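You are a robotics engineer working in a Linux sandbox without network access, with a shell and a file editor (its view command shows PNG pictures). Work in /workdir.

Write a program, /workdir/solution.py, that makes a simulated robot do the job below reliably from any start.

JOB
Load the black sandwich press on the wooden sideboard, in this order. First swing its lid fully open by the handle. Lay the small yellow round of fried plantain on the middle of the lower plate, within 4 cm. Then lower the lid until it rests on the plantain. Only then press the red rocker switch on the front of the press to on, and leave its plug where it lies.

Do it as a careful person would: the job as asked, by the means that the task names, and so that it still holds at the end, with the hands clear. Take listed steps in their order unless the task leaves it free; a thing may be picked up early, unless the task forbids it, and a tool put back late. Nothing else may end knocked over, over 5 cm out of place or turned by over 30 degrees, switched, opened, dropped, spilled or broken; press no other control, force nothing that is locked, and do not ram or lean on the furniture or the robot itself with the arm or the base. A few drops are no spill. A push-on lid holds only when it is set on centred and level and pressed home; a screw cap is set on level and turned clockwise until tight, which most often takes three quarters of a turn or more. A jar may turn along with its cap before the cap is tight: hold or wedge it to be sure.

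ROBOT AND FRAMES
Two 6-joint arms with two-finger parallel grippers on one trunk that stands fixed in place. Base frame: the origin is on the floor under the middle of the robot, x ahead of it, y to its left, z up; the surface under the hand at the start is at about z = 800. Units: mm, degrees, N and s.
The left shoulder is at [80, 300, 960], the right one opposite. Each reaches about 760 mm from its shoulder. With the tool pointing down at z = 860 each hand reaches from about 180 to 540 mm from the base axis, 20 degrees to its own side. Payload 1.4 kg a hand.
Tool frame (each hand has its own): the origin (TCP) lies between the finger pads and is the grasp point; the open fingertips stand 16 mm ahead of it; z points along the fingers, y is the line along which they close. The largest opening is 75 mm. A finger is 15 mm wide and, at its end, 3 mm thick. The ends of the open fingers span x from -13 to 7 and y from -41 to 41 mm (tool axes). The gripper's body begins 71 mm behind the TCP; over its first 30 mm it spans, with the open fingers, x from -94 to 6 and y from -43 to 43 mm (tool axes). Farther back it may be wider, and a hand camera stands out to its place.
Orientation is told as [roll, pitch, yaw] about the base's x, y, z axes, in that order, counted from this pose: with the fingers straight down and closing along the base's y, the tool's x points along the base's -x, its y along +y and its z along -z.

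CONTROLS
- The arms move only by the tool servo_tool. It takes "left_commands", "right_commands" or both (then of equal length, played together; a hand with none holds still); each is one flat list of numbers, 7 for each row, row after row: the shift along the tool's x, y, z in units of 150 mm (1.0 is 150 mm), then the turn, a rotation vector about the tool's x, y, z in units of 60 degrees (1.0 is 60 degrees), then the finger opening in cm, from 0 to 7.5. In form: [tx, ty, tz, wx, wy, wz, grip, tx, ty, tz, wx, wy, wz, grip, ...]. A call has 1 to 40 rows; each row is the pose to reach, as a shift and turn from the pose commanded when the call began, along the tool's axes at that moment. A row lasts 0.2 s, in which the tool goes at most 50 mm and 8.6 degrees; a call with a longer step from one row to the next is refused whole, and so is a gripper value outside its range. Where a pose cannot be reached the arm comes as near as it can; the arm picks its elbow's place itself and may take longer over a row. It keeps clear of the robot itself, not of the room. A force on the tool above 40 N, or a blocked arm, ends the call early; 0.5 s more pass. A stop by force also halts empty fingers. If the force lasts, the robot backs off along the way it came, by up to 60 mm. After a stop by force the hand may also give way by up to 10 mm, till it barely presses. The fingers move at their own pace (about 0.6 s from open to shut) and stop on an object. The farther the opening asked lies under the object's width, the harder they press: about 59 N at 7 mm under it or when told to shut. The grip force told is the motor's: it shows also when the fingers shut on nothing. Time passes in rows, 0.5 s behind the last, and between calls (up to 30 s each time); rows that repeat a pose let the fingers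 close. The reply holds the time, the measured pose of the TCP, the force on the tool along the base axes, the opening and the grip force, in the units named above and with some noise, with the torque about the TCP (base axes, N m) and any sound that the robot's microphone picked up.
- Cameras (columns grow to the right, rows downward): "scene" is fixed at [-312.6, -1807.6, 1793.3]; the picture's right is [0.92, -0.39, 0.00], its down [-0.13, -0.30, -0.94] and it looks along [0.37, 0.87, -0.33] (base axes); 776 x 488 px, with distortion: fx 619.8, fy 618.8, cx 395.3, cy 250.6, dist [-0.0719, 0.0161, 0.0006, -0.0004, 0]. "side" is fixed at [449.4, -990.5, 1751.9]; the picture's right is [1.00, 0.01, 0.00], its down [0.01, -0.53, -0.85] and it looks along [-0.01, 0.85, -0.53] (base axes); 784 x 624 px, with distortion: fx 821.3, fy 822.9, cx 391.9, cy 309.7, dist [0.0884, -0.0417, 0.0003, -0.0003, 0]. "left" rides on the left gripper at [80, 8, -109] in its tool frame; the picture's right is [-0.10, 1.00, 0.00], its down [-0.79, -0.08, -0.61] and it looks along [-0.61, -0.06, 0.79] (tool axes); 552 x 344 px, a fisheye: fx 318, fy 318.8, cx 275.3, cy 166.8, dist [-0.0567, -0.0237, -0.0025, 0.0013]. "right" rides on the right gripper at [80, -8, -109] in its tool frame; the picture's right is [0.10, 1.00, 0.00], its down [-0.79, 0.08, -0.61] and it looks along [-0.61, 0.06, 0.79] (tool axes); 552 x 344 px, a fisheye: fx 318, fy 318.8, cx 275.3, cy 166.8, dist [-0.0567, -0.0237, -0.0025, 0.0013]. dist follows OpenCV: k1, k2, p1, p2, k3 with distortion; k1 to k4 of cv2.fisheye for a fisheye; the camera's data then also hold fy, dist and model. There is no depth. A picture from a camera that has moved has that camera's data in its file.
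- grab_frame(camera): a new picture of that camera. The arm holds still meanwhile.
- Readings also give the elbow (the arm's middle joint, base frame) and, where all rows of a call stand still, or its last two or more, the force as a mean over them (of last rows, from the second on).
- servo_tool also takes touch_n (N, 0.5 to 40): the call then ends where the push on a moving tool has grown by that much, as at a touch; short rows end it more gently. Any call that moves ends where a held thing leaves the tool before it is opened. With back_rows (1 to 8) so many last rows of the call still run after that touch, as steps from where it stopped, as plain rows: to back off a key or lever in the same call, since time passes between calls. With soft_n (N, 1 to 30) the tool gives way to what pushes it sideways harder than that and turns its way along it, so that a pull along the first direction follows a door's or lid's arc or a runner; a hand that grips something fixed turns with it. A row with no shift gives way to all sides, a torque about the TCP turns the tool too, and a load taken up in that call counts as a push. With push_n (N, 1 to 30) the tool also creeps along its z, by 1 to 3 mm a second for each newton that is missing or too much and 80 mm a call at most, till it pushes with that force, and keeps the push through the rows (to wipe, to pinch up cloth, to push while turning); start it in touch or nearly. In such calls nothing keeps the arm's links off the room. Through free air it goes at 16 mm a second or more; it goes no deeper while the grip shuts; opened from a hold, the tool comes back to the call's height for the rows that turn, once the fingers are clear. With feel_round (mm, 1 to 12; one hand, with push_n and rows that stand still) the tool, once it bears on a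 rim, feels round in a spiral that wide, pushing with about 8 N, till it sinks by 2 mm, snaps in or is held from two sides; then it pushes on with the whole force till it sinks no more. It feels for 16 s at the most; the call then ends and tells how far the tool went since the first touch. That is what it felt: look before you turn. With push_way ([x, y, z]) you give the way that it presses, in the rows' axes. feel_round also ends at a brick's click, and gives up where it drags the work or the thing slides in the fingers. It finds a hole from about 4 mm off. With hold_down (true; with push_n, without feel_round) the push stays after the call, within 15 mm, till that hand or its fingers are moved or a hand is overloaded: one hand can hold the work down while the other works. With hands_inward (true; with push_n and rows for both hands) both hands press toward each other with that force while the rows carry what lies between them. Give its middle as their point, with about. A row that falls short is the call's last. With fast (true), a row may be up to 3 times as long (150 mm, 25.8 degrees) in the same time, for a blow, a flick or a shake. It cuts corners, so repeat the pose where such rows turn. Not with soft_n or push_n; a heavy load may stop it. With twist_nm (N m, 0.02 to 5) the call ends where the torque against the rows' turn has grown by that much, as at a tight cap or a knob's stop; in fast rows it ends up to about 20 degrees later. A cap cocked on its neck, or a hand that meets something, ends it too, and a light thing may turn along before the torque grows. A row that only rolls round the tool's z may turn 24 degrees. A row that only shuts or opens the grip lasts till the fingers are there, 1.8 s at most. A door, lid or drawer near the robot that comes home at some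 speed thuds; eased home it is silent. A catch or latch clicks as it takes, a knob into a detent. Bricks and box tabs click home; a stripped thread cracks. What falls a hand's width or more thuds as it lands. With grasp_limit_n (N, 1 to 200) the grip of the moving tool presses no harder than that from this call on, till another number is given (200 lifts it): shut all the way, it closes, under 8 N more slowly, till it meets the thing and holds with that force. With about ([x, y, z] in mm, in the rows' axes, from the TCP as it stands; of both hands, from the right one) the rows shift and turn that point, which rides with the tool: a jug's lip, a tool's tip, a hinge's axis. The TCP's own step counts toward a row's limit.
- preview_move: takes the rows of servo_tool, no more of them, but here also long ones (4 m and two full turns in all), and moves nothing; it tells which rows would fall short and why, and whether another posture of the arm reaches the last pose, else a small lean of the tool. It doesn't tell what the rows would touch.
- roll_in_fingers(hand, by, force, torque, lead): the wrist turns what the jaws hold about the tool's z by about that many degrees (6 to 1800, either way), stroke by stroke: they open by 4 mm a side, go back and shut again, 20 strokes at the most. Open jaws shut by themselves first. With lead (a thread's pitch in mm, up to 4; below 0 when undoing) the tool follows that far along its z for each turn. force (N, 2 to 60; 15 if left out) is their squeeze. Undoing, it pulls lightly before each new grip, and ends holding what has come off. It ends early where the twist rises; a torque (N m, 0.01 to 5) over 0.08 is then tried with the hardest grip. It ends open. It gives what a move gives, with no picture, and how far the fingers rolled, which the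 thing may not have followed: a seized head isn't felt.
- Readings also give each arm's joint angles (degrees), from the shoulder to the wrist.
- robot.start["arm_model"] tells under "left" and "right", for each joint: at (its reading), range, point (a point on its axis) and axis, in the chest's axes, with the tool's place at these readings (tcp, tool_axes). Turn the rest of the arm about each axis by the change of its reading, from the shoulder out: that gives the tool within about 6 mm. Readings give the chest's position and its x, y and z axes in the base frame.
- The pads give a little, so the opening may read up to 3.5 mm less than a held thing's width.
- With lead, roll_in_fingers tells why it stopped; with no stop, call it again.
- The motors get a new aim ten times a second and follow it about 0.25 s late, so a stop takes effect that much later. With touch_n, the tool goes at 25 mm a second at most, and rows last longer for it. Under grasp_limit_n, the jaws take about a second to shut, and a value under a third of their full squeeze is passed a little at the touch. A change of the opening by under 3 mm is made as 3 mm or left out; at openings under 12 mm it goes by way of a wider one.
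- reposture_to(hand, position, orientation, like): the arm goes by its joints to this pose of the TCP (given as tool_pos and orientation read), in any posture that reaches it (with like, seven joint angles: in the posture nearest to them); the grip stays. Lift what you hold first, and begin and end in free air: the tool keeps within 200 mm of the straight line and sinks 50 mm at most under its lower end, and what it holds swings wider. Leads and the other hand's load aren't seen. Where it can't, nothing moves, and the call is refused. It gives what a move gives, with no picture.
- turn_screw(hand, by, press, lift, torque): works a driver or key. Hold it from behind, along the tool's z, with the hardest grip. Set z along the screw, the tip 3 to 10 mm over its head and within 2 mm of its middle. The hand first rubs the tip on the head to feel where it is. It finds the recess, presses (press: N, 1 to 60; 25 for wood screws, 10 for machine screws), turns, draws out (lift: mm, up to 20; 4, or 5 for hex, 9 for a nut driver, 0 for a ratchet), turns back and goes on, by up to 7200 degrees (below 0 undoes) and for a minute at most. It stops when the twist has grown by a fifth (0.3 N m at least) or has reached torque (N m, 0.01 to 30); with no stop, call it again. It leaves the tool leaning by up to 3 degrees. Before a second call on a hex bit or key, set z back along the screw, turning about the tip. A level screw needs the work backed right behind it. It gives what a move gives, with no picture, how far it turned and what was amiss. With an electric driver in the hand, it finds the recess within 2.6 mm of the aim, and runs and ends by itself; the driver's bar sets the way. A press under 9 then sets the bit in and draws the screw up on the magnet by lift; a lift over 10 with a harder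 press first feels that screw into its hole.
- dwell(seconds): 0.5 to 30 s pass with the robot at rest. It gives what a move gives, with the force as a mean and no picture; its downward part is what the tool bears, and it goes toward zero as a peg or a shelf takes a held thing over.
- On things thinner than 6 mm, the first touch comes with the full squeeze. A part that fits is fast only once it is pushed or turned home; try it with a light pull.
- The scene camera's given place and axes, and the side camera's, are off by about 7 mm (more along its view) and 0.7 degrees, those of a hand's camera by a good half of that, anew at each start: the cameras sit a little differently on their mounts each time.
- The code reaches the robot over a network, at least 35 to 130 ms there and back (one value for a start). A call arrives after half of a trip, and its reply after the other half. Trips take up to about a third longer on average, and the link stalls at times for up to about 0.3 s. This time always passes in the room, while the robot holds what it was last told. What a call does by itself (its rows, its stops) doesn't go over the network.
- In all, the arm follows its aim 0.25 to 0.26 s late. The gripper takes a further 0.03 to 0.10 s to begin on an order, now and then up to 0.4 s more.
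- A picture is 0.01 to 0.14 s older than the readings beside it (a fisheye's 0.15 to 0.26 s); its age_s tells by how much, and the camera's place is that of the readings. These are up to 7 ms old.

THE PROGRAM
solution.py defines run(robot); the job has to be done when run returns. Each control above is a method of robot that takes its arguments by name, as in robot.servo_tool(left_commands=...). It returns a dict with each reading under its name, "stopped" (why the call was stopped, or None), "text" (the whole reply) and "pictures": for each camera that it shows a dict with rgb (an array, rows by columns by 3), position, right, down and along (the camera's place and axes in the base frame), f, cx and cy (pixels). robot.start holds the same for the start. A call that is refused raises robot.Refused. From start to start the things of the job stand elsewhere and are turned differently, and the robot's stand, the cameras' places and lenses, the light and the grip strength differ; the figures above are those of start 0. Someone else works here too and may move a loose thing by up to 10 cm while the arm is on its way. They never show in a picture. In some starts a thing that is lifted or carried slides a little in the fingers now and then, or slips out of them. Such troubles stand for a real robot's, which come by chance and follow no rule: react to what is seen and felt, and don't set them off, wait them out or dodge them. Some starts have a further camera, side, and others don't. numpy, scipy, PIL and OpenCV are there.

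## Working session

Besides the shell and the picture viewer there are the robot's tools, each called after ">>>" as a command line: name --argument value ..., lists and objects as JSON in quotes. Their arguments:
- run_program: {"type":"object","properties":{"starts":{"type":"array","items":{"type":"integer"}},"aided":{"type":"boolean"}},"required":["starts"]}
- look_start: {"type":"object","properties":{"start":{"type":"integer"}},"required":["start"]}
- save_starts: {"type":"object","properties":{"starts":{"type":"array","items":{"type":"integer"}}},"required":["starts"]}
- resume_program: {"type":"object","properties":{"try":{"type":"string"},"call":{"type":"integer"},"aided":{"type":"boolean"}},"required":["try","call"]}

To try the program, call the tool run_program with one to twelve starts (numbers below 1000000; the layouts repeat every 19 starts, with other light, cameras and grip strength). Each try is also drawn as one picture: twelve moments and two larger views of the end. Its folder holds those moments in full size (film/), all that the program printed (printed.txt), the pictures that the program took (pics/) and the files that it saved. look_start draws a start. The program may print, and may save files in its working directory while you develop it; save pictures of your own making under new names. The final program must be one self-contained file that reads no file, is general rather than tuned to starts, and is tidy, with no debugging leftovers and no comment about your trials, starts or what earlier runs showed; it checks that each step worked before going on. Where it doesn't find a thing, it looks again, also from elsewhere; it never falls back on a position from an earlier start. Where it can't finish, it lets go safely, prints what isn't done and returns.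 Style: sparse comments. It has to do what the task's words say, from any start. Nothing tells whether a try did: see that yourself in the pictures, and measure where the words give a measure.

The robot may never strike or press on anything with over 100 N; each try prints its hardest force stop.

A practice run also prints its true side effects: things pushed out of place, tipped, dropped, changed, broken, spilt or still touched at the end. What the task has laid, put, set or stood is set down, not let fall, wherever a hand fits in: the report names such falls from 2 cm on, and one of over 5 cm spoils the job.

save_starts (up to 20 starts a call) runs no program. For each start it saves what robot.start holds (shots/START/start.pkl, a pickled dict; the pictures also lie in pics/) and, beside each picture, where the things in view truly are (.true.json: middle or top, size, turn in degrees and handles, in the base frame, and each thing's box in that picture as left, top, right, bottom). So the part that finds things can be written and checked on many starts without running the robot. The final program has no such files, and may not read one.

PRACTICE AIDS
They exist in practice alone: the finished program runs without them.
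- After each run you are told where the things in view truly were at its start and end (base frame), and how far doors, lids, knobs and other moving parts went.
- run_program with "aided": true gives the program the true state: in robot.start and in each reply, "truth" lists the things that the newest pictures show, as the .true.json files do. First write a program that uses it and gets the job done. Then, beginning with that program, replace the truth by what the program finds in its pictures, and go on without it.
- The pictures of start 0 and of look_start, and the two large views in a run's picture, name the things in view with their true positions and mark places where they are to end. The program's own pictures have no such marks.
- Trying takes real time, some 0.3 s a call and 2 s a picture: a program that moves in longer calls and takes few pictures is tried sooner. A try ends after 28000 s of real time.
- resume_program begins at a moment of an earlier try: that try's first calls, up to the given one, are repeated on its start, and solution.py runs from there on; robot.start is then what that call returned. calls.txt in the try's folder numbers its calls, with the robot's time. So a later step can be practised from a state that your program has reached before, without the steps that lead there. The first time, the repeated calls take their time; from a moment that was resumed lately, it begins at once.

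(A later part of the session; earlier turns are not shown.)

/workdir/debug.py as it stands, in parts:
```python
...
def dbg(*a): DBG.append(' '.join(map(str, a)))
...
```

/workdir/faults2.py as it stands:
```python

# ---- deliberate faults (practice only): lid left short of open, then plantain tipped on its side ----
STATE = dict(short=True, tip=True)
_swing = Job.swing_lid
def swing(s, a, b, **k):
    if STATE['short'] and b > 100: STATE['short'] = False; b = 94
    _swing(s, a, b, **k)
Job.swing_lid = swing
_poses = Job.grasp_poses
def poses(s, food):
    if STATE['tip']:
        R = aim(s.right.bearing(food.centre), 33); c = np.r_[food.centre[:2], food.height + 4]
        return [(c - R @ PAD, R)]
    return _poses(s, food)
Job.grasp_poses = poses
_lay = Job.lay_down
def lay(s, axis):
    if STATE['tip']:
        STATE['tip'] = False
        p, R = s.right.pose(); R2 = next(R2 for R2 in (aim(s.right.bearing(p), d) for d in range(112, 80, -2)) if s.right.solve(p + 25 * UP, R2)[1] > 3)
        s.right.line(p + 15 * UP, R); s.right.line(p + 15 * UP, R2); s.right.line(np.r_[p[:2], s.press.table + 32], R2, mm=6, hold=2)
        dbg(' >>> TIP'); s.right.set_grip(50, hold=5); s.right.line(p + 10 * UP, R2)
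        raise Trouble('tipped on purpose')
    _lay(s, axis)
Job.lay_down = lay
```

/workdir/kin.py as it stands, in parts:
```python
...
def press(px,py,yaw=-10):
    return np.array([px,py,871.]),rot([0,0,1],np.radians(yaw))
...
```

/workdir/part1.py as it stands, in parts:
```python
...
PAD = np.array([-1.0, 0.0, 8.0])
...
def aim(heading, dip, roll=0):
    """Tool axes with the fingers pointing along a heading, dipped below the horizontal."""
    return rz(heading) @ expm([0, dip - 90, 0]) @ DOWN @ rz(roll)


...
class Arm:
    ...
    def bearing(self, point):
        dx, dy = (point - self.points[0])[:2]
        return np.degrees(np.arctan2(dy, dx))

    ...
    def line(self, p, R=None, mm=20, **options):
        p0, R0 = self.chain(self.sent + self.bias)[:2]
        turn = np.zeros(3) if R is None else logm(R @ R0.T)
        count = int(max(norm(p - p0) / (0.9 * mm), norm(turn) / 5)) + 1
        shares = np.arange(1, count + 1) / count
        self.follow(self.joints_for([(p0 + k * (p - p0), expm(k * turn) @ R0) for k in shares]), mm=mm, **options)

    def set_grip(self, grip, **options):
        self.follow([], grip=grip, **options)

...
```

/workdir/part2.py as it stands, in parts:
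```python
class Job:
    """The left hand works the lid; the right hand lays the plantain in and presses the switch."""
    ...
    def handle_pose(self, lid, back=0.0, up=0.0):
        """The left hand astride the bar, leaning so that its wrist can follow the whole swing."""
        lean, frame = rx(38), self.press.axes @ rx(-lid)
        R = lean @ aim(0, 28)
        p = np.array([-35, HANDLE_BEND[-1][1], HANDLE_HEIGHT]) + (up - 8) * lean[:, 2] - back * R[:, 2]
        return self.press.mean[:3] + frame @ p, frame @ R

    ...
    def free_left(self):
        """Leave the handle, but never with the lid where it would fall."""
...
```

>>> run_program --starts '[18,4,16,7]' --aided true

```text
start 18: the program ran to its end; ended at 82 s after 51 calls; force stops 0; side effects: none; picture: runs/023_start18/film.png
truly, at the start (base frame, mm): sandwich press plate middle [472.0, 63.0, 893.0], turned to -0.0 degrees (shut 0.0, open 100.0); fried plantain round middle [374.0, -207.0, 811.0], turned 55.0 degrees; sandwich press switch middle [561.0, -69.0, 828.0], turned to -7.0 degrees (shut -7.0, open 7.0); sandwich press plug middle [379.0, 270.0, 821.0], turned -90.0 degrees; sandwich press cord middle [403.0, 244.0, 837.0]; lantern switch middle [436.0, 380.0, 835.0], turned to -0.0 degrees (shut 0.0, open 44.0); lantern bail middle [454.0, 380.0, 978.0], turned to 0.1 degrees (shut -80.0, open 80.0); storm lantern middle [500.0, 380.0, 897.0], turned -90.0 degrees; sandwich press middle [476.0, 85.0, 834.0], turned -10.0 degrees; top sideboard drawer middle [414.0, -100.0, 630.0], slid to 0.0 (shut 0.0, open 308.0); storm lantern cord middle [642.0, 285.0, 845.0]; radio middle [552.0, -621.0, 896.0], turned -95.0 degrees; radio volume knob middle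 [496.0, -668.0, 856.0], turned to 0.0 degrees (shut 0.0, open 270.0); storm lantern plug middle [688.0, 250.0, 1000.0], turned -90.0 degrees; radio tuning knob middle [492.0, -715.0, 856.0], turned to 0.0 degrees (shut 0.0, open 270.0); trinket dish middle [360.0, -720.0, 812.0], turned 90.0 degrees
truly, at the end (base frame, mm): sandwich press plate middle [505.0, 246.0, 1006.0], turned to 100.0 degrees (shut 0.0, open 100.0); fried plantain round middle [374.0, -207.0, 811.0], turned 55.0 degrees; second sandwich press plate top [473.0, 69.0, 858.0], turned -10.0 degrees; sandwich press switch middle [561.0, -69.0, 828.0], turned to -7.0 degrees (shut -7.0, open 7.0); lantern bail middle [454.0, 380.0, 978.0], turned to 0.1 degrees (shut -80.0, open 80.0); top sideboard drawer middle [414.0, -100.0, 630.0], slid to 0.0 (shut 0.0, open 308.0); sandwich press middle [476.0, 85.0, 834.0], turned -10.0 degrees; storm lantern middle [500.0, 380.0, 897.0], turned -90.0 degrees; storm lantern plug middle [688.0, 250.0, 1000.0], turned -90.0 degrees; lantern switch middle [436.0, 380.0, 835.0], turned to -0.0 degrees (shut 0.0, open 44.0); sandwich press cord middle [403.0, 245.0, 837.0]; sandwich press plug middle [379.0, 270.0, 821.0], turned -90.0 degrees; storm lantern cord middle [642.0, 285.0, 845.0]
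truly, parts that move: sandwich press plate turns from 0 (shut) to 100 (open) degrees: -0 at the start, -0 to 100 on the way, 100 at the end; sandwich press switch turns from -7 (shut) to 7 (open) degrees: -7 at the start, -7 to -7 on the way, -7 at the end; lantern switch turns from 0 (shut) to 44 (open) degrees: -0 at the start, -0 to -0 on the way, -0 at the end; lantern bail turns from -80 (shut) to 80 (open) degrees: 0.1 at the start, 0.1 to 0.1 on the way, 0.1 at the end; top sideboard drawer slides from 0 (shut) to 308 (open) mm: 0 at the start, 0 to 0 on the way, 0 at the end; radio volume knob turns from 0 (shut) to 270 (open) degrees: 0 at the start, 0 to 0 on the way, 0 at the end; radio tuning knob turns from 0 (shut) to 270 (open) degrees: 0 at the start, 0 to 0 on the way, 0 at the end
Trying again to lay the plantain on the plate: no room for the right hand.
Trying again to lay the plantain on the plate: no room for the right hand.
Trying again to lay the plantain on the plate: no room for the right hand.
Trying again to lay the plantain on the plate: no room for the right hand.
Trying again to lay the plantain on the plate: no room for the right hand.
Trying again to lay the plantain on the plate: no room for the right hand.
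Trying again to lay the plantain on the plate: no room for the right hand.
Stopped: no room for the right hand. Not done: lay the plantain on the plate, lower the lid onto it, switch the press on.

start 4: the program ran to its end; ended at 79 s after 51 calls; force stops 0; side effects: none; picture: runs/023_start4/film.png
truly, at the start (base frame, mm): sandwich press plate middle [472.0, 113.0, 893.0], turned to -0.0 degrees (shut 0.0, open 100.0); fried plantain round middle [442.0, -94.0, 811.0], turned 82.0 degrees; sandwich press switch middle [561.0, -19.0, 828.0], turned to -7.0 degrees (shut -7.0, open 7.0); sandwich press plug middle [379.0, 320.0, 821.0], turned -90.0 degrees; sandwich press cord middle [403.0, 294.0, 837.0]; lantern switch middle [436.0, 430.0, 835.0], turned to -0.0 degrees (shut 0.0, open 44.0); lantern bail middle [454.0, 430.0, 978.0], turned to 0.1 degrees (shut -80.0, open 80.0); storm lantern middle [500.0, 430.0, 897.0], turned -90.0 degrees; sandwich press middle [476.0, 135.0, 834.0], turned -10.0 degrees; radio middle [552.0, -571.0, 896.0], turned -95.0 degrees; radio volume knob middle [496.0, -618.0, 856.0], turned to 0.0 degrees (shut 0.0, open 270.0); storm lantern cord middle [642.0, 335.0, 845.0]; top sideboard drawer middle [414.0, -50.0, 630.0], slid to 0.0 (shut 0.0, open 308.0); coin middle [382.0, -670.0, 809.0], turned 170.0 degrees; radio tuning knob middle [492.0, -665.0, 856.0], turned to 0.0 degrees (shut 0.0, open 270.0); trinket dish middle [360.0, -670.0, 812.0], turned 90.0 degrees
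truly, at the end (base frame, mm): sandwich press plate middle [505.0, 296.0, 1006.0], turned to 100.0 degrees (shut 0.0, open 100.0); fried plantain round middle [442.0, -94.0, 811.0], turned 82.0 degrees; second sandwich press plate top [473.0, 119.0, 858.0], turned -10.0 degrees; sandwich press switch middle [561.0, -19.0, 828.0], turned to -7.0 degrees (shut -7.0, open 7.0); lantern bail middle [454.0, 430.0, 978.0], turned to 0.1 degrees (shut -80.0, open 80.0); sandwich press middle [476.0, 135.0, 834.0], turned -10.0 degrees; top sideboard drawer middle [414.0, -50.0, 630.0], slid to 0.0 (shut 0.0, open 308.0); storm lantern middle [500.0, 430.0, 897.0], turned -90.0 degrees; storm lantern plug middle [688.0, 300.0, 1000.0], turned -90.0 degrees; lantern switch middle [436.0, 430.0, 835.0], turned to -0.0 degrees (shut 0.0, open 44.0); sandwich press cord middle [403.0, 294.0, 837.0]; sandwich press plug middle [379.0, 320.0, 821.0], turned -90.0 degrees; storm lantern cord middle [642.0, 335.0, 845.0]
truly, parts that move: sandwich press plate turns from 0 (shut) to 100 (open) degrees: -0 at the start, -0 to 100 on the way, 100 at the end; sandwich press switch turns from -7 (shut) to 7 (open) degrees: -7 at the start, -7 to -7 on the way, -7 at the end; lantern switch turns from 0 (shut) to 44 (open) degrees: -0 at the start, -0 to -0 on the way, -0 at the end; lantern bail turns from -80 (shut) to 80 (open) degrees: 0.1 at the start, 0.1 to 0.1 on the way, 0.1 at the end; radio volume knob turns from 0 (shut) to 270 (open) degrees: 0 at the start, 0 to 0 on the way, 0 at the end; top sideboard drawer slides from 0 (shut) to 308 (open) mm: 0 at the start, 0 to 0 on the way, 0 at the end; radio tuning knob turns from 0 (shut) to 270 (open) degrees: 0 at the start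, 0 to 0 on the way, 0 at the end
Trying again to lay the plantain on the plate: no room for the right hand.
Trying again to lay the plantain on the plate: no room for the right hand.
Trying again to lay the plantain on the plate: no room for the right hand.
Trying again to lay the plantain on the plate: no room for the right hand.
Trying again to lay the plantain on the plate: no room for the right hand.
Trying again to lay the plantain on the plate: no room for the right hand.
Trying again to lay the plantain on the plate: no room for the right hand.
Stopped: no room for the right hand. Not done: lay the plantain on the plate, lower the lid onto it, switch the press on.

start 16: the program ran to its end; ended at 79 s after 51 calls; force stops 0; side effects: none; picture: runs/023_start16/film.png
truly, at the start (base frame, mm): sandwich press plate middle [522.0, 163.0, 893.0], turned to -0.0 degrees (shut 0.0, open 100.0); fried plantain round middle [341.0, -146.0, 811.0], turned 19.0 degrees; sandwich press switch middle [611.0, 31.0, 828.0], turned to -7.0 degrees (shut -7.0, open 7.0); sandwich press plug middle [429.0, 370.0, 821.0], turned -90.0 degrees; sandwich press cord middle [453.0, 344.0, 837.0]; lantern switch middle [486.0, 480.0, 835.0], turned to -0.0 degrees (shut 0.0, open 44.0); sandwich press middle [526.0, 185.0, 834.0], turned -10.0 degrees; lantern bail middle [504.0, 480.0, 978.0], turned to 0.1 degrees (shut -80.0, open 80.0); storm lantern middle [550.0, 480.0, 897.0], turned -90.0 degrees; radio middle [602.0, -521.0, 896.0], turned -95.0 degrees; radio volume knob middle [546.0, -568.0, 856.0], turned to 0.0 degrees (shut 0.0, open 270.0); coin middle [394.0, -604.0, 811.0], turned 129.0 degrees; trinket dish middle [410.0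, -620.0, 812.0], turned 90.0 degrees; door key middle [410.0, -620.0, 812.0], turned 120.0 degrees; coin middle [432.0, -620.0, 809.0], turned 170.0 degrees; radio tuning knob middle [542.0, -615.0, 856.0], turned to 0.0 degrees (shut 0.0, open 270.0)
truly, at the end (base frame, mm): sandwich press plate middle [555.0, 346.0, 1006.0], turned to 100.0 degrees (shut 0.0, open 100.0); fried plantain round middle [341.0, -146.0, 811.0], turned 19.0 degrees; second sandwich press plate top [523.0, 169.0, 858.0], turned -10.0 degrees; sandwich press switch middle [611.0, 31.0, 828.0], turned to -7.0 degrees (shut -7.0, open 7.0); lantern bail middle [504.0, 480.0, 978.0], turned to 0.1 degrees (shut -80.0, open 80.0); storm lantern middle [550.0, 480.0, 897.0], turned -90.0 degrees; top sideboard drawer middle [464.0, 0.0, 630.0], slid to 0.0 (shut 0.0, open 308.0); storm lantern plug middle [738.0, 350.0, 1000.0], turned -90.0 degrees; lantern switch middle [486.0, 480.0, 835.0], turned to -0.0 degrees (shut 0.0, open 44.0); sandwich press cord middle [453.0, 345.0, 837.0]; sandwich press plug middle [429.0, 370.0, 821.0], turned -90.0 degrees; sandwich press middle [526.0, 185.0, 834.0], turned -10.0 degrees; storm lantern cord middle [692.0, 385.0, 845.0]
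truly, parts that move: sandwich press plate turns from 0 (shut) to 100 (open) degrees: -0 at the start, -0 to 100 on the way, 100 at the end; sandwich press switch turns from -7 (shut) to 7 (open) degrees: -7 at the start, -7 to -7 on the way, -7 at the end; lantern switch turns from 0 (shut) to 44 (open) degrees: -0 at the start, -0 to -0 on the way, -0 at the end; lantern bail turns from -80 (shut) to 80 (open) degrees: 0.1 at the start, 0.1 to 0.1 on the way, 0.1 at the end; radio volume knob turns from 0 (shut) to 270 (open) degrees: 0 at the start, 0 to 0 on the way, 0 at the end; radio tuning knob turns from 0 (shut) to 270 (open) degrees: 0 at the start, 0 to 0 on the way, 0 at the end; top sideboard drawer slides from 0 (shut) to 308 (open) mm: 0 at the start, 0 to 0 on the way, 0 at the end
Trying again to lay the plantain on the plate: no room for the right hand.
Trying again to lay the plantain on the plate: no room for the right hand.
Trying again to lay the plantain on the plate: no room for the right hand.
Trying again to lay the plantain on the plate: no room for the right hand.
Trying again to lay the plantain on the plate: no room for the right hand.
Trying again to lay the plantain on the plate: no room for the right hand.
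Trying again to lay the plantain on the plate: no room for the right hand.
Stopped: no room for the right hand. Not done: lay the plantain on the plate, lower the lid onto it, switch the press on.

start 7: the program ran to its end; ended at 78 s after 51 calls; force stops 0; side effects: none; picture: runs/023_start7/film.png
truly, at the start (base frame, mm): sandwich press plate middle [572.0, 113.0, 893.0], turned to -0.0 degrees (shut 0.0, open 100.0); fried plantain round middle [481.0, -203.0, 811.0], turned -162.0 degrees; sandwich press switch middle [661.0, -19.0, 828.0], turned to -7.0 degrees (shut -7.0, open 7.0); sandwich press plug middle [479.0, 320.0, 821.0], turned -90.0 degrees; sandwich press cord middle [503.0, 294.0, 837.0]; lantern switch middle [536.0, 430.0, 835.0], turned to -0.0 degrees (shut 0.0, open 44.0); lantern bail middle [554.0, 430.0, 978.0], turned to 0.1 degrees (shut -80.0, open 80.0); storm lantern middle [600.0, 430.0, 897.0], turned -90.0 degrees; sandwich press middle [576.0, 135.0, 834.0], turned -10.0 degrees; coin middle [444.0, -654.0, 811.0], turned 129.0 degrees; radio middle [652.0, -571.0, 896.0], turned -95.0 degrees; top sideboard drawer middle [514.0, -50.0, 630.0], slid to 0.0 (shut 0.0, open 308.0); radio volume knob middle [596.0, -618.0, 856.0], turned to 0.0 degrees (shut 0.0, open 270.0); trinket dish middle [460.0, -670.0, 812.0], turned 90.0 degrees; door key middle [460.0, -670.0, 812.0], turned 120.0 degrees; coin middle [482.0, -670.0, 809.0], turned 170.0 degrees
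truly, at the end (base frame, mm): sandwich press plate middle [605.0, 296.0, 1006.0], turned to 100.0 degrees (shut 0.0, open 100.0); fried plantain round middle [481.0, -203.0, 811.0], turned -162.0 degrees; second sandwich press plate top [573.0, 119.0, 858.0], turned -10.0 degrees; sandwich press switch middle [661.0, -19.0, 828.0], turned to -7.0 degrees (shut -7.0, open 7.0); lantern bail middle [554.0, 430.0, 978.0], turned to 0.1 degrees (shut -80.0, open 80.0); top sideboard drawer middle [514.0, -50.0, 630.0], slid to 0.0 (shut 0.0, open 308.0); storm lantern middle [600.0, 430.0, 897.0], turned -90.0 degrees; storm lantern plug middle [788.0, 300.0, 1000.0], turned -90.0 degrees; sandwich press middle [576.0, 135.0, 834.0], turned -10.0 degrees; lantern switch middle [536.0, 430.0, 835.0], turned to -0.0 degrees (shut 0.0, open 44.0); sandwich press cord middle [503.0, 294.0, 837.0]; sandwich press plug middle [479.0, 320.0, 821.0], turned -90.0 degrees; radio middle [652.0, -571.0, 896.0], turned -95.0 degrees; storm lantern cord middle [742.0, 335.0, 845.0]; radio volume knob middle [596.0, -618.0, 856.0], turned to 0.0 degrees (shut 0.0, open 270.0)
truly, parts that move: sandwich press plate turns from 0 (shut) to 100 (open) degrees: -0 at the start, -0 to 100 on the way, 100 at the end; sandwich press switch turns from -7 (shut) to 7 (open) degrees: -7 at the start, -7 to -7 on the way, -7 at the end; lantern switch turns from 0 (shut) to 44 (open) degrees: -0 at the start, -0 to -0 on the way, -0 at the end; lantern bail turns from -80 (shut) to 80 (open) degrees: 0.1 at the start, 0.1 to 0.1 on the way, 0.1 at the end; top sideboard drawer slides from 0 (shut) to 308 (open) mm: 0 at the start, 0 to 0 on the way, 0 at the end; radio volume knob turns from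 0 (shut) to 270 (open) degrees: 0 at the start, 0 to 0 on the way, 0 at the end; radio tuning knob turns from 0 (shut) to 270 (open) degrees: 0 at the start, 0 to 0 on the way, 0 at the end
Trying again to lay the plantain on the plate: no room for the right hand.
Trying again to lay the plantain on the plate: no room for the right hand.
Trying again to lay the plantain on the plate: no room for the right hand.
Trying again to lay the plantain on the plate: no room for the right hand.
Trying again to lay the plantain on the plate: no room for the right hand.
Trying again to lay the plantain on the plate: no room for the right hand.
Trying again to lay the plantain on the plate: no room for the right hand.
Stopped: no room for the right hand. Not done: lay the plantain on the plate, lower the lid onto it, switch the press on.
```

```bash
cd /workdir && python - <<'EOF'
s=open('faults2.py').read()
s=s.replace("R = aim(s.right.bearing(food.centre), 33); c = np.r_[food.centre[:2], food.height + 4]\n        return [(c - R @ PAD, R)]","R = aim(s.right.bearing(food.centre), 38); c = np.r_[food.centre[:2], food.height + 7]\n        return [(c - R @ PAD, R)]")
s=s.replace("STATE = dict(short=True","STATE = dict(short=False")
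open('faults2.py','w').write(s)
EOF
cat part1.py part2.py debug.py faults2.py > solution.py && python -c "import solution"
```

```text
(no output)
```

>>> run_program --starts '[18,4,16]' --aided true

```text
start 18: the program ran to its end; ended at 195 s after 102 calls; force stops 0; side effects: none; picture: runs/024_start18/film.png
truly, at the start (base frame, mm): sandwich press plate middle [472.0, 63.0, 893.0], turned to -0.0 degrees (shut 0.0, open 100.0); fried plantain round middle [374.0, -207.0, 811.0], turned 55.0 degrees; sandwich press switch middle [561.0, -69.0, 828.0], turned to -7.0 degrees (shut -7.0, open 7.0); sandwich press plug middle [379.0, 270.0, 821.0], turned -90.0 degrees; sandwich press cord middle [403.0, 244.0, 837.0]; lantern switch middle [436.0, 380.0, 835.0], turned to -0.0 degrees (shut 0.0, open 44.0); lantern bail middle [454.0, 380.0, 978.0], turned to 0.1 degrees (shut -80.0, open 80.0); storm lantern middle [500.0, 380.0, 897.0], turned -90.0 degrees; sandwich press middle [476.0, 85.0, 834.0], turned -10.0 degrees; top sideboard drawer middle [414.0, -100.0, 630.0], slid to 0.0 (shut 0.0, open 308.0); storm lantern cord middle [642.0, 285.0, 845.0]; radio middle [552.0, -621.0, 896.0], turned -95.0 degrees; radio volume knob middle [496.0, -668.0, 856.0], turned to 0.0 degrees (shut 0.0, open 270.0); storm lantern plug middle [688.0, 250.0, 1000.0], turned -90.0 degrees; radio tuning knob middle [492.0, -715.0, 856.0], turned to 0.0 degrees (shut 0.0, open 270.0); trinket dish middle [360.0, -720.0, 812.0], turned 90.0 degrees
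truly, at the end (base frame, mm): sandwich press plate middle [473.0, 65.0, 906.0], turned to 5.2 degrees (shut 0.0, open 100.0); fried plantain round middle [475.0, 69.0, 869.0], turned 88.0 degrees; sandwich press switch middle [561.0, -68.0, 827.0], turned to 7.0 degrees (shut -7.0, open 7.0); sandwich press cord middle [403.0, 244.0, 837.0]; sandwich press plug middle [379.0, 270.0, 821.0], turned -90.0 degrees; sandwich press middle [476.0, 86.0, 834.0], turned -10.0 degrees; lantern bail middle [454.0, 380.0, 978.0], turned to 0.1 degrees (shut -80.0, open 80.0); radio middle [552.0, -621.0, 896.0], turned -95.0 degrees; lantern switch middle [436.0, 380.0, 835.0], turned to -0.0 degrees (shut 0.0, open 44.0); storm lantern middle [500.0, 380.0, 897.0], turned -90.0 degrees; top sideboard drawer middle [414.0, -100.0, 630.0], slid to 0.0 (shut 0.0, open 308.0); radio volume knob middle [496.0, -668.0, 856.0], turned to 0.0 degrees (shut 0.0, open 270.0); storm lantern plug middle [688.0, 250.0, 1000.0], turned -90.0 degrees
truly, parts that move: sandwich press plate turns from 0 (shut) to 100 (open) degrees: -0 at the start, -0 to 100 on the way, 5.2 at the end; sandwich press switch turns from -7 (shut) to 7 (open) degrees: -7 at the start, -7 to 7 on the way, 7 at the end; lantern switch turns from 0 (shut) to 44 (open) degrees: -0 at the start, -0 to -0 on the way, -0 at the end; lantern bail turns from -80 (shut) to 80 (open) degrees: 0.1 at the start, 0.1 to 0.1 on the way, 0.1 at the end; top sideboard drawer slides from 0 (shut) to 308 (open) mm: 0 at the start, 0 to 0 on the way, 0 at the end; radio volume knob turns from 0 (shut) to 270 (open) degrees: 0 at the start, 0 to 0 on the way, 0 at the end; radio tuning knob turns from 0 (shut) to 270 (open)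 degrees: 0 at the start, 0 to 0 on the way, 0 at the end; middle sideboard drawer slides from 0 (shut) to 308 (open) mm: 0 at the start, 0 to 0 on the way, 0 at the end
Trying again to lay the plantain on the plate: tipped on purpose.
The press is loaded, shut on the plantain and switched on.

start 4: the program ran to its end; ended at 189 s after 105 calls; force stops 0; side effects: none; picture: runs/024_start4/film.png
truly, at the start (base frame, mm): sandwich press plate middle [472.0, 113.0, 893.0], turned to -0.0 degrees (shut 0.0, open 100.0); fried plantain round middle [442.0, -94.0, 811.0], turned 82.0 degrees; sandwich press switch middle [561.0, -19.0, 828.0], turned to -7.0 degrees (shut -7.0, open 7.0); sandwich press plug middle [379.0, 320.0, 821.0], turned -90.0 degrees; sandwich press cord middle [403.0, 294.0, 837.0]; lantern switch middle [436.0, 430.0, 835.0], turned to -0.0 degrees (shut 0.0, open 44.0); lantern bail middle [454.0, 430.0, 978.0], turned to 0.1 degrees (shut -80.0, open 80.0); storm lantern middle [500.0, 430.0, 897.0], turned -90.0 degrees; sandwich press middle [476.0, 135.0, 834.0], turned -10.0 degrees; radio middle [552.0, -571.0, 896.0], turned -95.0 degrees; radio volume knob middle [496.0, -618.0, 856.0], turned to 0.0 degrees (shut 0.0, open 270.0); storm lantern cord middle [642.0, 335.0, 845.0]; top sideboard drawer middle [414.0, -50.0, 630.0], slid to 0.0 (shut 0.0, open 308.0); coin middle [382.0, -670.0, 809.0], turned 170.0 degrees; radio tuning knob middle [492.0, -665.0, 856.0], turned to 0.0 degrees (shut 0.0, open 270.0); trinket dish middle [360.0, -670.0, 812.0], turned 90.0 degrees
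truly, at the end (base frame, mm): sandwich press plate middle [473.0, 116.0, 906.0], turned to 5.3 degrees (shut 0.0, open 100.0); fried plantain round middle [471.0, 122.0, 869.0], turned 116.0 degrees; sandwich press switch middle [561.0, -18.0, 827.0], turned to 7.0 degrees (shut -7.0, open 7.0); sandwich press cord middle [403.0, 295.0, 837.0]; sandwich press plug middle [379.0, 320.0, 821.0], turned -90.0 degrees; sandwich press middle [476.0, 136.0, 834.0], turned -10.0 degrees; lantern bail middle [454.0, 430.0, 978.0], turned to 0.1 degrees (shut -80.0, open 80.0); radio middle [552.0, -571.0, 896.0], turned -95.0 degrees; lantern switch middle [436.0, 430.0, 835.0], turned to -0.0 degrees (shut 0.0, open 44.0); storm lantern middle [500.0, 430.0, 897.0], turned -90.0 degrees; top sideboard drawer middle [414.0, -50.0, 630.0], slid to 0.0 (shut 0.0, open 308.0); radio volume knob middle [496.0, -618.0, 856.0], turned to 0.0 degrees (shut 0.0, open 270.0); storm lantern plug middle [688.0, 300.0, 1000.0], turned -90.0 degrees
truly, parts that move: sandwich press plate turns from 0 (shut) to 100 (open) degrees: -0 at the start, -0 to 100 on the way, 5.3 at the end; sandwich press switch turns from -7 (shut) to 7 (open) degrees: -7 at the start, -7 to 7 on the way, 7 at the end; lantern switch turns from 0 (shut) to 44 (open) degrees: -0 at the start, -0 to -0 on the way, -0 at the end; lantern bail turns from -80 (shut) to 80 (open) degrees: 0.1 at the start, 0.1 to 0.1 on the way, 0.1 at the end; radio volume knob turns from 0 (shut) to 270 (open) degrees: 0 at the start, 0 to 0 on the way, 0 at the end; top sideboard drawer slides from 0 (shut) to 308 (open) mm: 0 at the start, 0 to 0 on the way, 0 at the end; radio tuning knob turns from 0 (shut) to 270 (open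) degrees: 0 at the start, 0 to 0 on the way, 0 at the end
Trying again to lay the plantain on the plate: tipped on purpose.
The press is loaded, shut on the plantain and switched on.

start 16: the program ran to its end; ended at 194 s after 107 calls; force stops 0; side effects: none; picture: runs/024_start16/film.png
truly, at the start (base frame, mm): sandwich press plate middle [522.0, 163.0, 893.0], turned to -0.0 degrees (shut 0.0, open 100.0); fried plantain round middle [341.0, -146.0, 811.0], turned 19.0 degrees; sandwich press switch middle [611.0, 31.0, 828.0], turned to -7.0 degrees (shut -7.0, open 7.0); sandwich press plug middle [429.0, 370.0, 821.0], turned -90.0 degrees; sandwich press cord middle [453.0, 344.0, 837.0]; lantern switch middle [486.0, 480.0, 835.0], turned to -0.0 degrees (shut 0.0, open 44.0); sandwich press middle [526.0, 185.0, 834.0], turned -10.0 degrees; lantern bail middle [504.0, 480.0, 978.0], turned to 0.1 degrees (shut -80.0, open 80.0); storm lantern middle [550.0, 480.0, 897.0], turned -90.0 degrees; radio middle [602.0, -521.0, 896.0], turned -95.0 degrees; radio volume knob middle [546.0, -568.0, 856.0], turned to 0.0 degrees (shut 0.0, open 270.0); coin middle [394.0, -604.0, 811.0], turned 129.0 degrees; trinket dish middle [410.0, -620.0, 812.0], turned 90.0 degrees; door key middle [410.0, -620.0, 812.0], turned 120.0 degrees; coin middle [432.0, -620.0, 809.0], turned 170.0 degrees; radio tuning knob middle [542.0, -615.0, 856.0], turned to 0.0 degrees (shut 0.0, open 270.0)
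truly, at the end (base frame, mm): sandwich press plate middle [523.0, 166.0, 906.0], turned to 5.3 degrees (shut 0.0, open 100.0); fried plantain round middle [524.0, 170.0, 869.0], turned 37.0 degrees; sandwich press switch middle [612.0, 33.0, 827.0], turned to 7.0 degrees (shut -7.0, open 7.0); sandwich press cord middle [453.0, 345.0, 837.0]; sandwich press plug middle [429.0, 370.0, 821.0], turned -90.0 degrees; sandwich press middle [526.0, 186.0, 834.0], turned -10.0 degrees; lantern bail middle [504.0, 480.0, 978.0], turned to 0.1 degrees (shut -80.0, open 80.0); radio middle [602.0, -521.0, 896.0], turned -95.0 degrees; lantern switch middle [486.0, 480.0, 835.0], turned to -0.0 degrees (shut 0.0, open 44.0); storm lantern middle [550.0, 480.0, 897.0], turned -90.0 degrees; radio volume knob middle [546.0, -568.0, 856.0], turned to 0.0 degrees (shut 0.0, open 270.0); storm lantern plug middle [738.0, 350.0, 1000.0], turned -90.0 degrees
truly, parts that move: sandwich press plate turns from 0 (shut) to 100 (open) degrees: -0 at the start, -0 to 100 on the way, 5.3 at the end; sandwich press switch turns from -7 (shut) to 7 (open) degrees: -7 at the start, -7 to 7 on the way, 7 at the end; lantern switch turns from 0 (shut) to 44 (open) degrees: -0 at the start, -0 to -0 on the way, -0 at the end; lantern bail turns from -80 (shut) to 80 (open) degrees: 0.1 at the start, 0.1 to 0.1 on the way, 0.1 at the end; radio volume knob turns from 0 (shut) to 270 (open) degrees: 0 at the start, 0 to 0 on the way, 0 at the end; radio tuning knob turns from 0 (shut) to 270 (open) degrees: 0 at the start, 0 to 0 on the way, 0 at the end; top sideboard drawer slides from 0 (shut) to 308 (open) mm: 0 at the start, 0 to 0 on the way, 0 at the end
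Trying again to lay the plantain on the plate: tipped on purpose.
The press is loaded, shut on the plantain and switched on.
```

```bash
cd /workdir && for r in 18 4 16; do echo == $r; sed -n '/TIP/,/swing 1/p' runs/024_start$r/dbg.txt | cut -c1-150; done
```

```text
== 18
 >>> TIP
Trying again to lay the plantain on the plate: tipped on purpose.
 food#12 [ 372.9 -221.   817.4] up0 pl0 wh1 0.63 true [372.0, -211.0, 816.0] 92
 choose [ 374.  -220.6  824.1] head -160 dip 75 gap 16 elbow 86
 food#13 [ 370.  -223.4  816.9] up0 pl0 wh1 0.86 true [372.0, -211.0, 816.0] 92
 food#14 [ 370.3 -223.3  816.5] up0 pl0 wh1 0.78 true [372.0, -211.0, 816.0] 92
 settle r t99.3 miss [-0.3  0.   0.3] F[-0.5  0.8  1.6]
 held [-2.2  0.7  7.2] 27.9
 choose [480.5  54.8 875.1] head 40 dip 34 gap 11 elbow 104
 held [-4.3  0.6  5.7] 27.9
 fit#16 r 0.73/97 lid 100.6 [512.6 190.8 870.7 -11.6] b[-2.6  0.7 -0.6  1.5 -1.4 -0.8] true 100.0 [497.0, 201.0]
 settle r t121.1 miss [1.4 1.6 0.5] F[2.7 2.6 1.3]
 fit#17 r 0.95/133 lid 100.6 [512.9 190.6 870.8 -11.7] b[-2.6  0.6 -0.6  1.6 -1.5 -0.8] true 100.0 [497.0, 201.0]
 food#17 [486.8  58.1 869.4] up1 pl1 wh1 0.57 true [475.0, 69.0, 869.0] 0
 swing 101>12 hand 11.6 op 21.8 miss [ 4.6 -4.9 -1.3] F[ 0.4  6.4 -2.7]
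== 4
 >>> TIP
Trying again to lay the plantain on the plate: tipped on purpose.
 food#12 [ 414.  -116.9  809.7] up1 pl0 wh0 0.98 true [411.0, -117.0, 811.0] 0
 food#13 [ 412.4 -119.5  812.4] up1 pl0 wh1 0.34 true [411.0, -117.0, 811.0] 0
 choose [ 407.  -122.3  818.4] head 27 dip 48 gap 12 elbow 136
 food#14 [ 414.6 -117.9  810.9] up1 pl0 wh1 0.28 true [411.0, -117.0, 811.0] 0
 food#15 [ 416.4 -116.7  810.5] up1 pl0 wh1 0.49 true [411.0, -117.0, 811.0] 0
 settle r t97.6 miss [ 0.8  0.1 -0.1] F[-3.7 -1.4  1.2]
 held [ 4.9 -0.1 11.9] 29.7
 choose [470.5 119.6 880.7] head 46 dip 48 gap 16 elbow 69
 held [ 4.9 -0.  11.9] 29.7
 fit#17 r 0.80/96 lid 100.1 [496.  256.4 870.3  -9.2] b[ 0.   0.2 -0.3  0.2  0.5 -1.3] true 100.0 [497.0, 251.0]
 settle r t114.4 miss [ 0.8  0.3 -0.3] F[-1.   0.3  1.6]
 fit#18 r 0.92/127 lid 100.1 [496.2 256.4 870.3  -9.1] b[ 0.   0.1 -0.3  0.2  0.3 -0.7] true 100.0 [497.0, 251.0]
 food#18 [469.5 120.9 871.7] up1 pl1 wh1 0.42 true [471.0, 123.0, 869.0] 0
 swing 100>12 hand 10.0 op 21.9 miss [ -3.8  -1.7 -10. ] F[-1.6  3.2 -3.3]
== 16
 >>> TIP
Trying again to lay the plantain on the plate: tipped on purpose.
 food#12 [ 344.3 -148.3  816.3] up0 pl0 wh1 0.58 true [338.0, -146.0, 816.0] 92
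 choose [ 345.3 -147.8  823.5] head -150 dip 75 gap 16 elbow 86
 food#13 [ 342.7 -151.   817.2] up0 pl0 wh1 0.73 true [338.0, -146.0, 816.0] 92
 food#14 [ 343.3 -150.8  817.2] up0 pl0 wh1 0.85 true [338.0, -146.0, 816.0] 92
 settle r t95.9 miss [ 0.2  0.3 -0.9] F[0.  0.6 1.3]
 held [-2.9  0.9  6.6] 29.6
 choose [528.6 164.9 873.3] head 45 dip 34 gap 11 elbow 61
 held [-5.6  1.1  4.6] 29.6
 fit#16 r 0.72/90 lid 99.7 [555.6 303.6 870.6  -9.5] b[ 0.9  0.7 -0.9 -1.1  3.3 -1. ] true 100.0 [547.0, 301.0]
 settle r t118.0 miss [2.7 2.5 1.6] F[4.9 3.8 0.8]
 fit#17 r 0.95/128 lid 99.7 [556.  303.7 870.5  -9.4] b[ 1.   0.6 -1.1 -0.8  3.3 -1. ] true 100.0 [547.0, 301.0]
 food#17 [532.5 169.3 870.7] up1 pl1 wh1 0.41 true [524.0, 170.0, 869.0] 0
 swing 100>12 hand 10.3 op 22.0 miss [-4.8 -4.4 -7.9] F[ 1.1 -4.4 -0.7]
```

```bash
cd /workdir && cat > faults3.py <<'EOF'

# ---- deliberate faults (practice only): stale press estimate at three moments, handle let go mid-swing, open lid let go ----
STATE = dict(a=True, b=True, slip=True, c=True, regrip=True)
def shift(job, k, d):
    if STATE[k]:
        STATE[k] = False; job.press.mean[:2] += d; dbg(' >>> SHIFT', k, d)
_reach = Job.reach_handle
def reach(s):
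    shift(s, 'a', [50, 60]); _reach(s)
Job.reach_handle = reach
_travel = Job.travel
def travel(s, arm, p, R, **k):
    if arm is s.left and k.get('grip') == 58 and STATE['b']:
        d = np.array([-30., -60]); shift(s, 'b', d); p = p + np.r_[d, 0]
    _travel(s, arm, p, R, **k)
Job.travel = travel
_swing = Job.swing_lid
def swing(s, a, b, **k):
    if STATE['slip'] and b > 100:
        STATE['slip'] = False; _swing(s, a, 25, hold=2); dbg(' >>> SLIP')
        s.left.line(*s.handle_pose(25, 0, 0), grip=45, hold=2); s.left.line(*s.handle_pose(25, 0, 40)); s.left.set_grip(0); a = 35
    _swing(s, a, b, **k)
Job.swing_lid = swing
_lower = Job.lower_lid
def lower(s, f):
    if STATE['regrip']:
        STATE['regrip'] = False; dbg(' >>> LET GO'); s.free_left()
    _lower(s, f)
Job.lower_lid = lower
_switch = Job.switch_on
def switch(s, f):
    shift(s, 'c', [-50, -50]); _switch(s, f)
Job.switch_on = switch
EOF
cat part1.py part2.py debug.py faults3.py > solution.py && python -c "import solution"
```

```text
(no output)
```

>>> run_program --starts '[18,3,15]' --aided true

```text
start 18: the program ran to its end; ended at 309 s after 130 calls; force stops 0; side effects: none; picture: runs/025_start18/film.png
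truly, at the start (base frame, mm): sandwich press plate middle [472.0, 63.0, 893.0], turned to -0.0 degrees (shut 0.0, open 100.0); fried plantain round middle [374.0, -207.0, 811.0], turned 55.0 degrees; sandwich press switch middle [561.0, -69.0, 828.0], turned to -7.0 degrees (shut -7.0, open 7.0); sandwich press plug middle [379.0, 270.0, 821.0], turned -90.0 degrees; sandwich press cord middle [403.0, 244.0, 837.0]; lantern switch middle [436.0, 380.0, 835.0], turned to -0.0 degrees (shut 0.0, open 44.0); lantern bail middle [454.0, 380.0, 978.0], turned to 0.1 degrees (shut -80.0, open 80.0); storm lantern middle [500.0, 380.0, 897.0], turned -90.0 degrees; sandwich press middle [476.0, 85.0, 834.0], turned -10.0 degrees; top sideboard drawer middle [414.0, -100.0, 630.0], slid to 0.0 (shut 0.0, open 308.0); storm lantern cord middle [642.0, 285.0, 845.0]; radio middle [552.0, -621.0, 896.0], turned -95.0 degrees; radio volume knob middle [496.0, -668.0, 856.0], turned to 0.0 degrees (shut 0.0, open 270.0); storm lantern plug middle [688.0, 250.0, 1000.0], turned -90.0 degrees; radio tuning knob middle [492.0, -715.0, 856.0], turned to 0.0 degrees (shut 0.0, open 270.0); trinket dish middle [360.0, -720.0, 812.0], turned 90.0 degrees
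truly, at the end (base frame, mm): sandwich press plate middle [473.0, 65.0, 905.0], turned to 5.0 degrees (shut 0.0, open 100.0); fried plantain round middle [471.0, 68.0, 869.0], turned 80.0 degrees; sandwich press switch middle [561.0, -68.0, 827.0], turned to 7.0 degrees (shut -7.0, open 7.0); sandwich press cord middle [403.0, 245.0, 837.0]; sandwich press plug middle [379.0, 270.0, 821.0], turned -90.0 degrees; sandwich press middle [476.0, 86.0, 834.0], turned -10.0 degrees; lantern bail middle [454.0, 380.0, 978.0], turned to 0.1 degrees (shut -80.0, open 80.0); radio middle [552.0, -621.0, 896.0], turned -95.0 degrees; lantern switch middle [436.0, 380.0, 835.0], turned to -0.0 degrees (shut 0.0, open 44.0); storm lantern middle [500.0, 380.0, 897.0], turned -90.0 degrees; top sideboard drawer middle [414.0, -100.0, 630.0], slid to 0.0 (shut 0.0, open 308.0); radio volume knob middle [496.0, -668.0, 856.0], turned to 0.0 degrees (shut 0.0, open 270.0); storm lantern plug middle [688.0, 250.0, 1000.0], turned -90.0 degrees
truly, parts that move: sandwich press plate turns from 0 (shut) to 100 (open) degrees: -0 at the start, -0 to 100 on the way, 5 at the end; sandwich press switch turns from -7 (shut) to 7 (open) degrees: -7 at the start, -7 to 7 on the way, 7 at the end; lantern switch turns from 0 (shut) to 44 (open) degrees: -0 at the start, -0 to -0 on the way, -0 at the end; lantern bail turns from -80 (shut) to 80 (open) degrees: 0.1 at the start, 0.1 to 0.1 on the way, 0.1 at the end; top sideboard drawer slides from 0 (shut) to 308 (open) mm: 0 at the start, 0 to 0 on the way, 0 at the end; radio volume knob turns from 0 (shut) to 270 (open) degrees: 0 at the start, 0 to 0 on the way, 0 at the end; radio tuning knob turns from 0 (shut) to 270 (open) degrees: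 0 at the start, 0 to 0 on the way, 0 at the end; middle sideboard drawer slides from 0 (shut) to 308 (open) mm: 0 at the start, 0 to 0 on the way, 0 at the end
Trying again to open the lid: the left hand cannot reach [ 335. -192.  953.].
Trying again to open the lid: the handle slipped out.
Trying again to open the lid: the right hand cannot reach [ 430. -330. 1060.].
The press is loaded, shut on the plantain and switched on.

start 3: the program ran to its end; ended at 327 s after 139 calls; force stops 0; side effects: none; picture: runs/025_start3/film.png
truly, at the start (base frame, mm): sandwich press plate middle [522.0, 163.0, 893.0], turned to -0.0 degrees (shut 0.0, open 100.0); fried plantain round middle [497.0, -135.0, 811.0], turned 87.0 degrees; sandwich press switch middle [611.0, 31.0, 828.0], turned to -7.0 degrees (shut -7.0, open 7.0); sandwich press plug middle [429.0, 370.0, 821.0], turned -90.0 degrees; sandwich press cord middle [453.0, 344.0, 837.0]; sandwich press middle [526.0, 185.0, 834.0], turned -10.0 degrees; lantern switch middle [486.0, 480.0, 835.0], turned to -0.0 degrees (shut 0.0, open 44.0); lantern bail middle [504.0, 480.0, 978.0], turned to 0.1 degrees (shut -80.0, open 80.0); radio middle [602.0, -521.0, 896.0], turned -95.0 degrees; radio volume knob middle [546.0, -568.0, 856.0], turned to 0.0 degrees (shut 0.0, open 270.0); storm lantern middle [550.0, 480.0, 897.0], turned -90.0 degrees; coin middle [394.0, -604.0, 811.0], turned 129.0 degrees; trinket dish middle [410.0, -620.0, 812.0], turned 90.0 degrees; door key middle [410.0, -620.0, 812.0], turned 120.0 degrees; coin middle [432.0, -620.0, 809.0], turned 170.0 degrees; radio tuning knob middle [542.0, -615.0, 856.0], turned to 0.0 degrees (shut 0.0, open 270.0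)
truly, at the end (base frame, mm): sandwich press plate middle [523.0, 166.0, 906.0], turned to 5.2 degrees (shut 0.0, open 100.0); fried plantain round middle [524.0, 173.0, 869.0], turned 108.0 degrees; sandwich press switch middle [611.0, 32.0, 827.0], turned to 7.0 degrees (shut -7.0, open 7.0); sandwich press plug middle [429.0, 370.0, 821.0], turned -90.0 degrees; sandwich press middle [526.0, 186.0, 834.0], turned -10.0 degrees; lantern bail middle [504.0, 480.0, 978.0], turned to 0.1 degrees (shut -80.0, open 80.0); radio middle [602.0, -521.0, 896.0], turned -95.0 degrees; storm lantern middle [550.0, 480.0, 897.0], turned -90.0 degrees; top sideboard drawer middle [464.0, 0.0, 630.0], slid to 0.0 (shut 0.0, open 308.0); radio volume knob middle [546.0, -568.0, 856.0], turned to 0.0 degrees (shut 0.0, open 270.0); storm lantern plug middle [738.0, 350.0, 1000.0], turned -90.0 degrees
truly, parts that move: sandwich press plate turns from 0 (shut) to 100 (open) degrees: -0 at the start, -0 to 100 on the way, 5.2 at the end; sandwich press switch turns from -7 (shut) to 7 (open) degrees: -7 at the start, -7 to 7 on the way, 7 at the end; lantern switch turns from 0 (shut) to 44 (open) degrees: -0 at the start, -0 to -0 on the way, -0 at the end; lantern bail turns from -80 (shut) to 80 (open) degrees: 0.1 at the start, 0.1 to 0.1 on the way, 0.1 at the end; radio volume knob turns from 0 (shut) to 270 (open) degrees: 0 at the start, 0 to 0 on the way, 0 at the end; radio tuning knob turns from 0 (shut) to 270 (open) degrees: 0 at the start, 0 to 0 on the way, 0 at the end; top sideboard drawer slides from 0 (shut) to 308 (open) mm: 0 at the start, 0 to 0 on the way, 0 at the end; middle sideboard drawer slides from 0 (shut) to 308 (open) mm: 0 at the start, 0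 to 0 on the way, 0 at the end
Trying again to open the lid: the handle is not where it was.
Trying again to open the lid: the handle slipped out.
Trying again to open the lid: the right hand cannot reach [ 430. -330. 1060.].
The press is loaded, shut on the plantain and switched on.

start 15: the program ran to its end; ended at 328 s after 155 calls; force stops 0; side effects: none; picture: runs/025_start15/film.png
truly, at the start (base frame, mm): sandwich press plate middle [572.0, 163.0, 893.0], turned to -0.0 degrees (shut 0.0, open 100.0); fried plantain round middle [535.0, -167.0, 811.0], turned 1.0 degrees; sandwich press switch middle [661.0, 31.0, 828.0], turned to -7.0 degrees (shut -7.0, open 7.0); sandwich press plug middle [479.0, 370.0, 821.0], turned -90.0 degrees; sandwich press cord middle [503.0, 344.0, 837.0]; lantern switch middle [536.0, 480.0, 835.0], turned to -0.0 degrees (shut 0.0, open 44.0); sandwich press middle [576.0, 185.0, 834.0], turned -10.0 degrees; coin middle [444.0, -604.0, 811.0], turned 129.0 degrees; lantern bail middle [554.0, 480.0, 978.0], turned to 0.1 degrees (shut -80.0, open 80.0); trinket dish middle [460.0, -620.0, 812.0], turned 90.0 degrees; door key middle [460.0, -620.0, 812.0], turned 120.0 degrees; radio volume knob middle [596.0, -568.0, 856.0], turned to 0.0 degrees (shut 0.0, open 270.0); radio middle [652.0, -521.0, 896.0], turned -95.0 degrees; coin middle [482.0, -620.0, 809.0], turned 170.0 degrees; storm lantern middle [600.0, 480.0, 897.0], turned -90.0 degrees; coin middle [448.0, -640.0, 809.0], turned 90.0 degrees
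truly, at the end (base frame, mm): sandwich press plate middle [573.0, 165.0, 904.0], turned to 4.7 degrees (shut 0.0, open 100.0); fried plantain round middle [560.0, 156.0, 869.0], turned 28.0 degrees; sandwich press switch middle [661.0, 32.0, 827.0], turned to 7.0 degrees (shut -7.0, open 7.0); sandwich press cord middle [503.0, 345.0, 837.0]; sandwich press plug middle [479.0, 370.0, 821.0], turned -90.0 degrees; sandwich press middle [576.0, 186.0, 834.0], turned -10.0 degrees; lantern bail middle [554.0, 480.0, 978.0], turned to 0.1 degrees (shut -80.0, open 80.0); radio middle [652.0, -521.0, 896.0], turned -95.0 degrees; lantern switch middle [536.0, 480.0, 835.0], turned to -0.0 degrees (shut 0.0, open 44.0); storm lantern middle [600.0, 480.0, 897.0], turned -90.0 degrees; top sideboard drawer middle [514.0, 0.0, 630.0], slid to 0.0 (shut 0.0, open 308.0); radio volume knob middle [596.0, -568.0, 856.0], turned to 0.0 degrees (shut 0.0, open 270.0); storm lantern plug middle [788.0, 350.0, 1000.0], turned -90.0 degrees
truly, parts that move: sandwich press plate turns from 0 (shut) to 100 (open) degrees: -0 at the start, -0 to 100 on the way, 4.7 at the end; sandwich press switch turns from -7 (shut) to 7 (open) degrees: -7 at the start, -7 to 7 on the way, 7 at the end; lantern switch turns from 0 (shut) to 44 (open) degrees: -0 at the start, -0 to -0 on the way, -0 at the end; lantern bail turns from -80 (shut) to 80 (open) degrees: 0.1 at the start, 0.1 to 0.1 on the way, 0.1 at the end; radio volume knob turns from 0 (shut) to 270 (open) degrees: 0 at the start, 0 to 0 on the way, 0 at the end; radio tuning knob turns from 0 (shut) to 270 (open) degrees: 0 at the start, 0 to 0 on the way, 0 at the end; top sideboard drawer slides from 0 (shut) to 308 (open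) mm: 0 at the start, 0 to 0 on the way, 0 at the end; middle sideboard drawer slides from 0 (shut) to 308 (open) mm: 0 at the start, 0 to 0 on the way, 0 at the end
Trying again to open the lid: the handle is not where it was.
Trying again to open the lid: the handle slipped out.
Trying again to open the lid: the right hand cannot reach [ 430. -330. 1060.].
Trying again to switch the press on: the right hand cannot reach [649.  -2. 829.].
The press is loaded, shut on the plantain and switched on.
```

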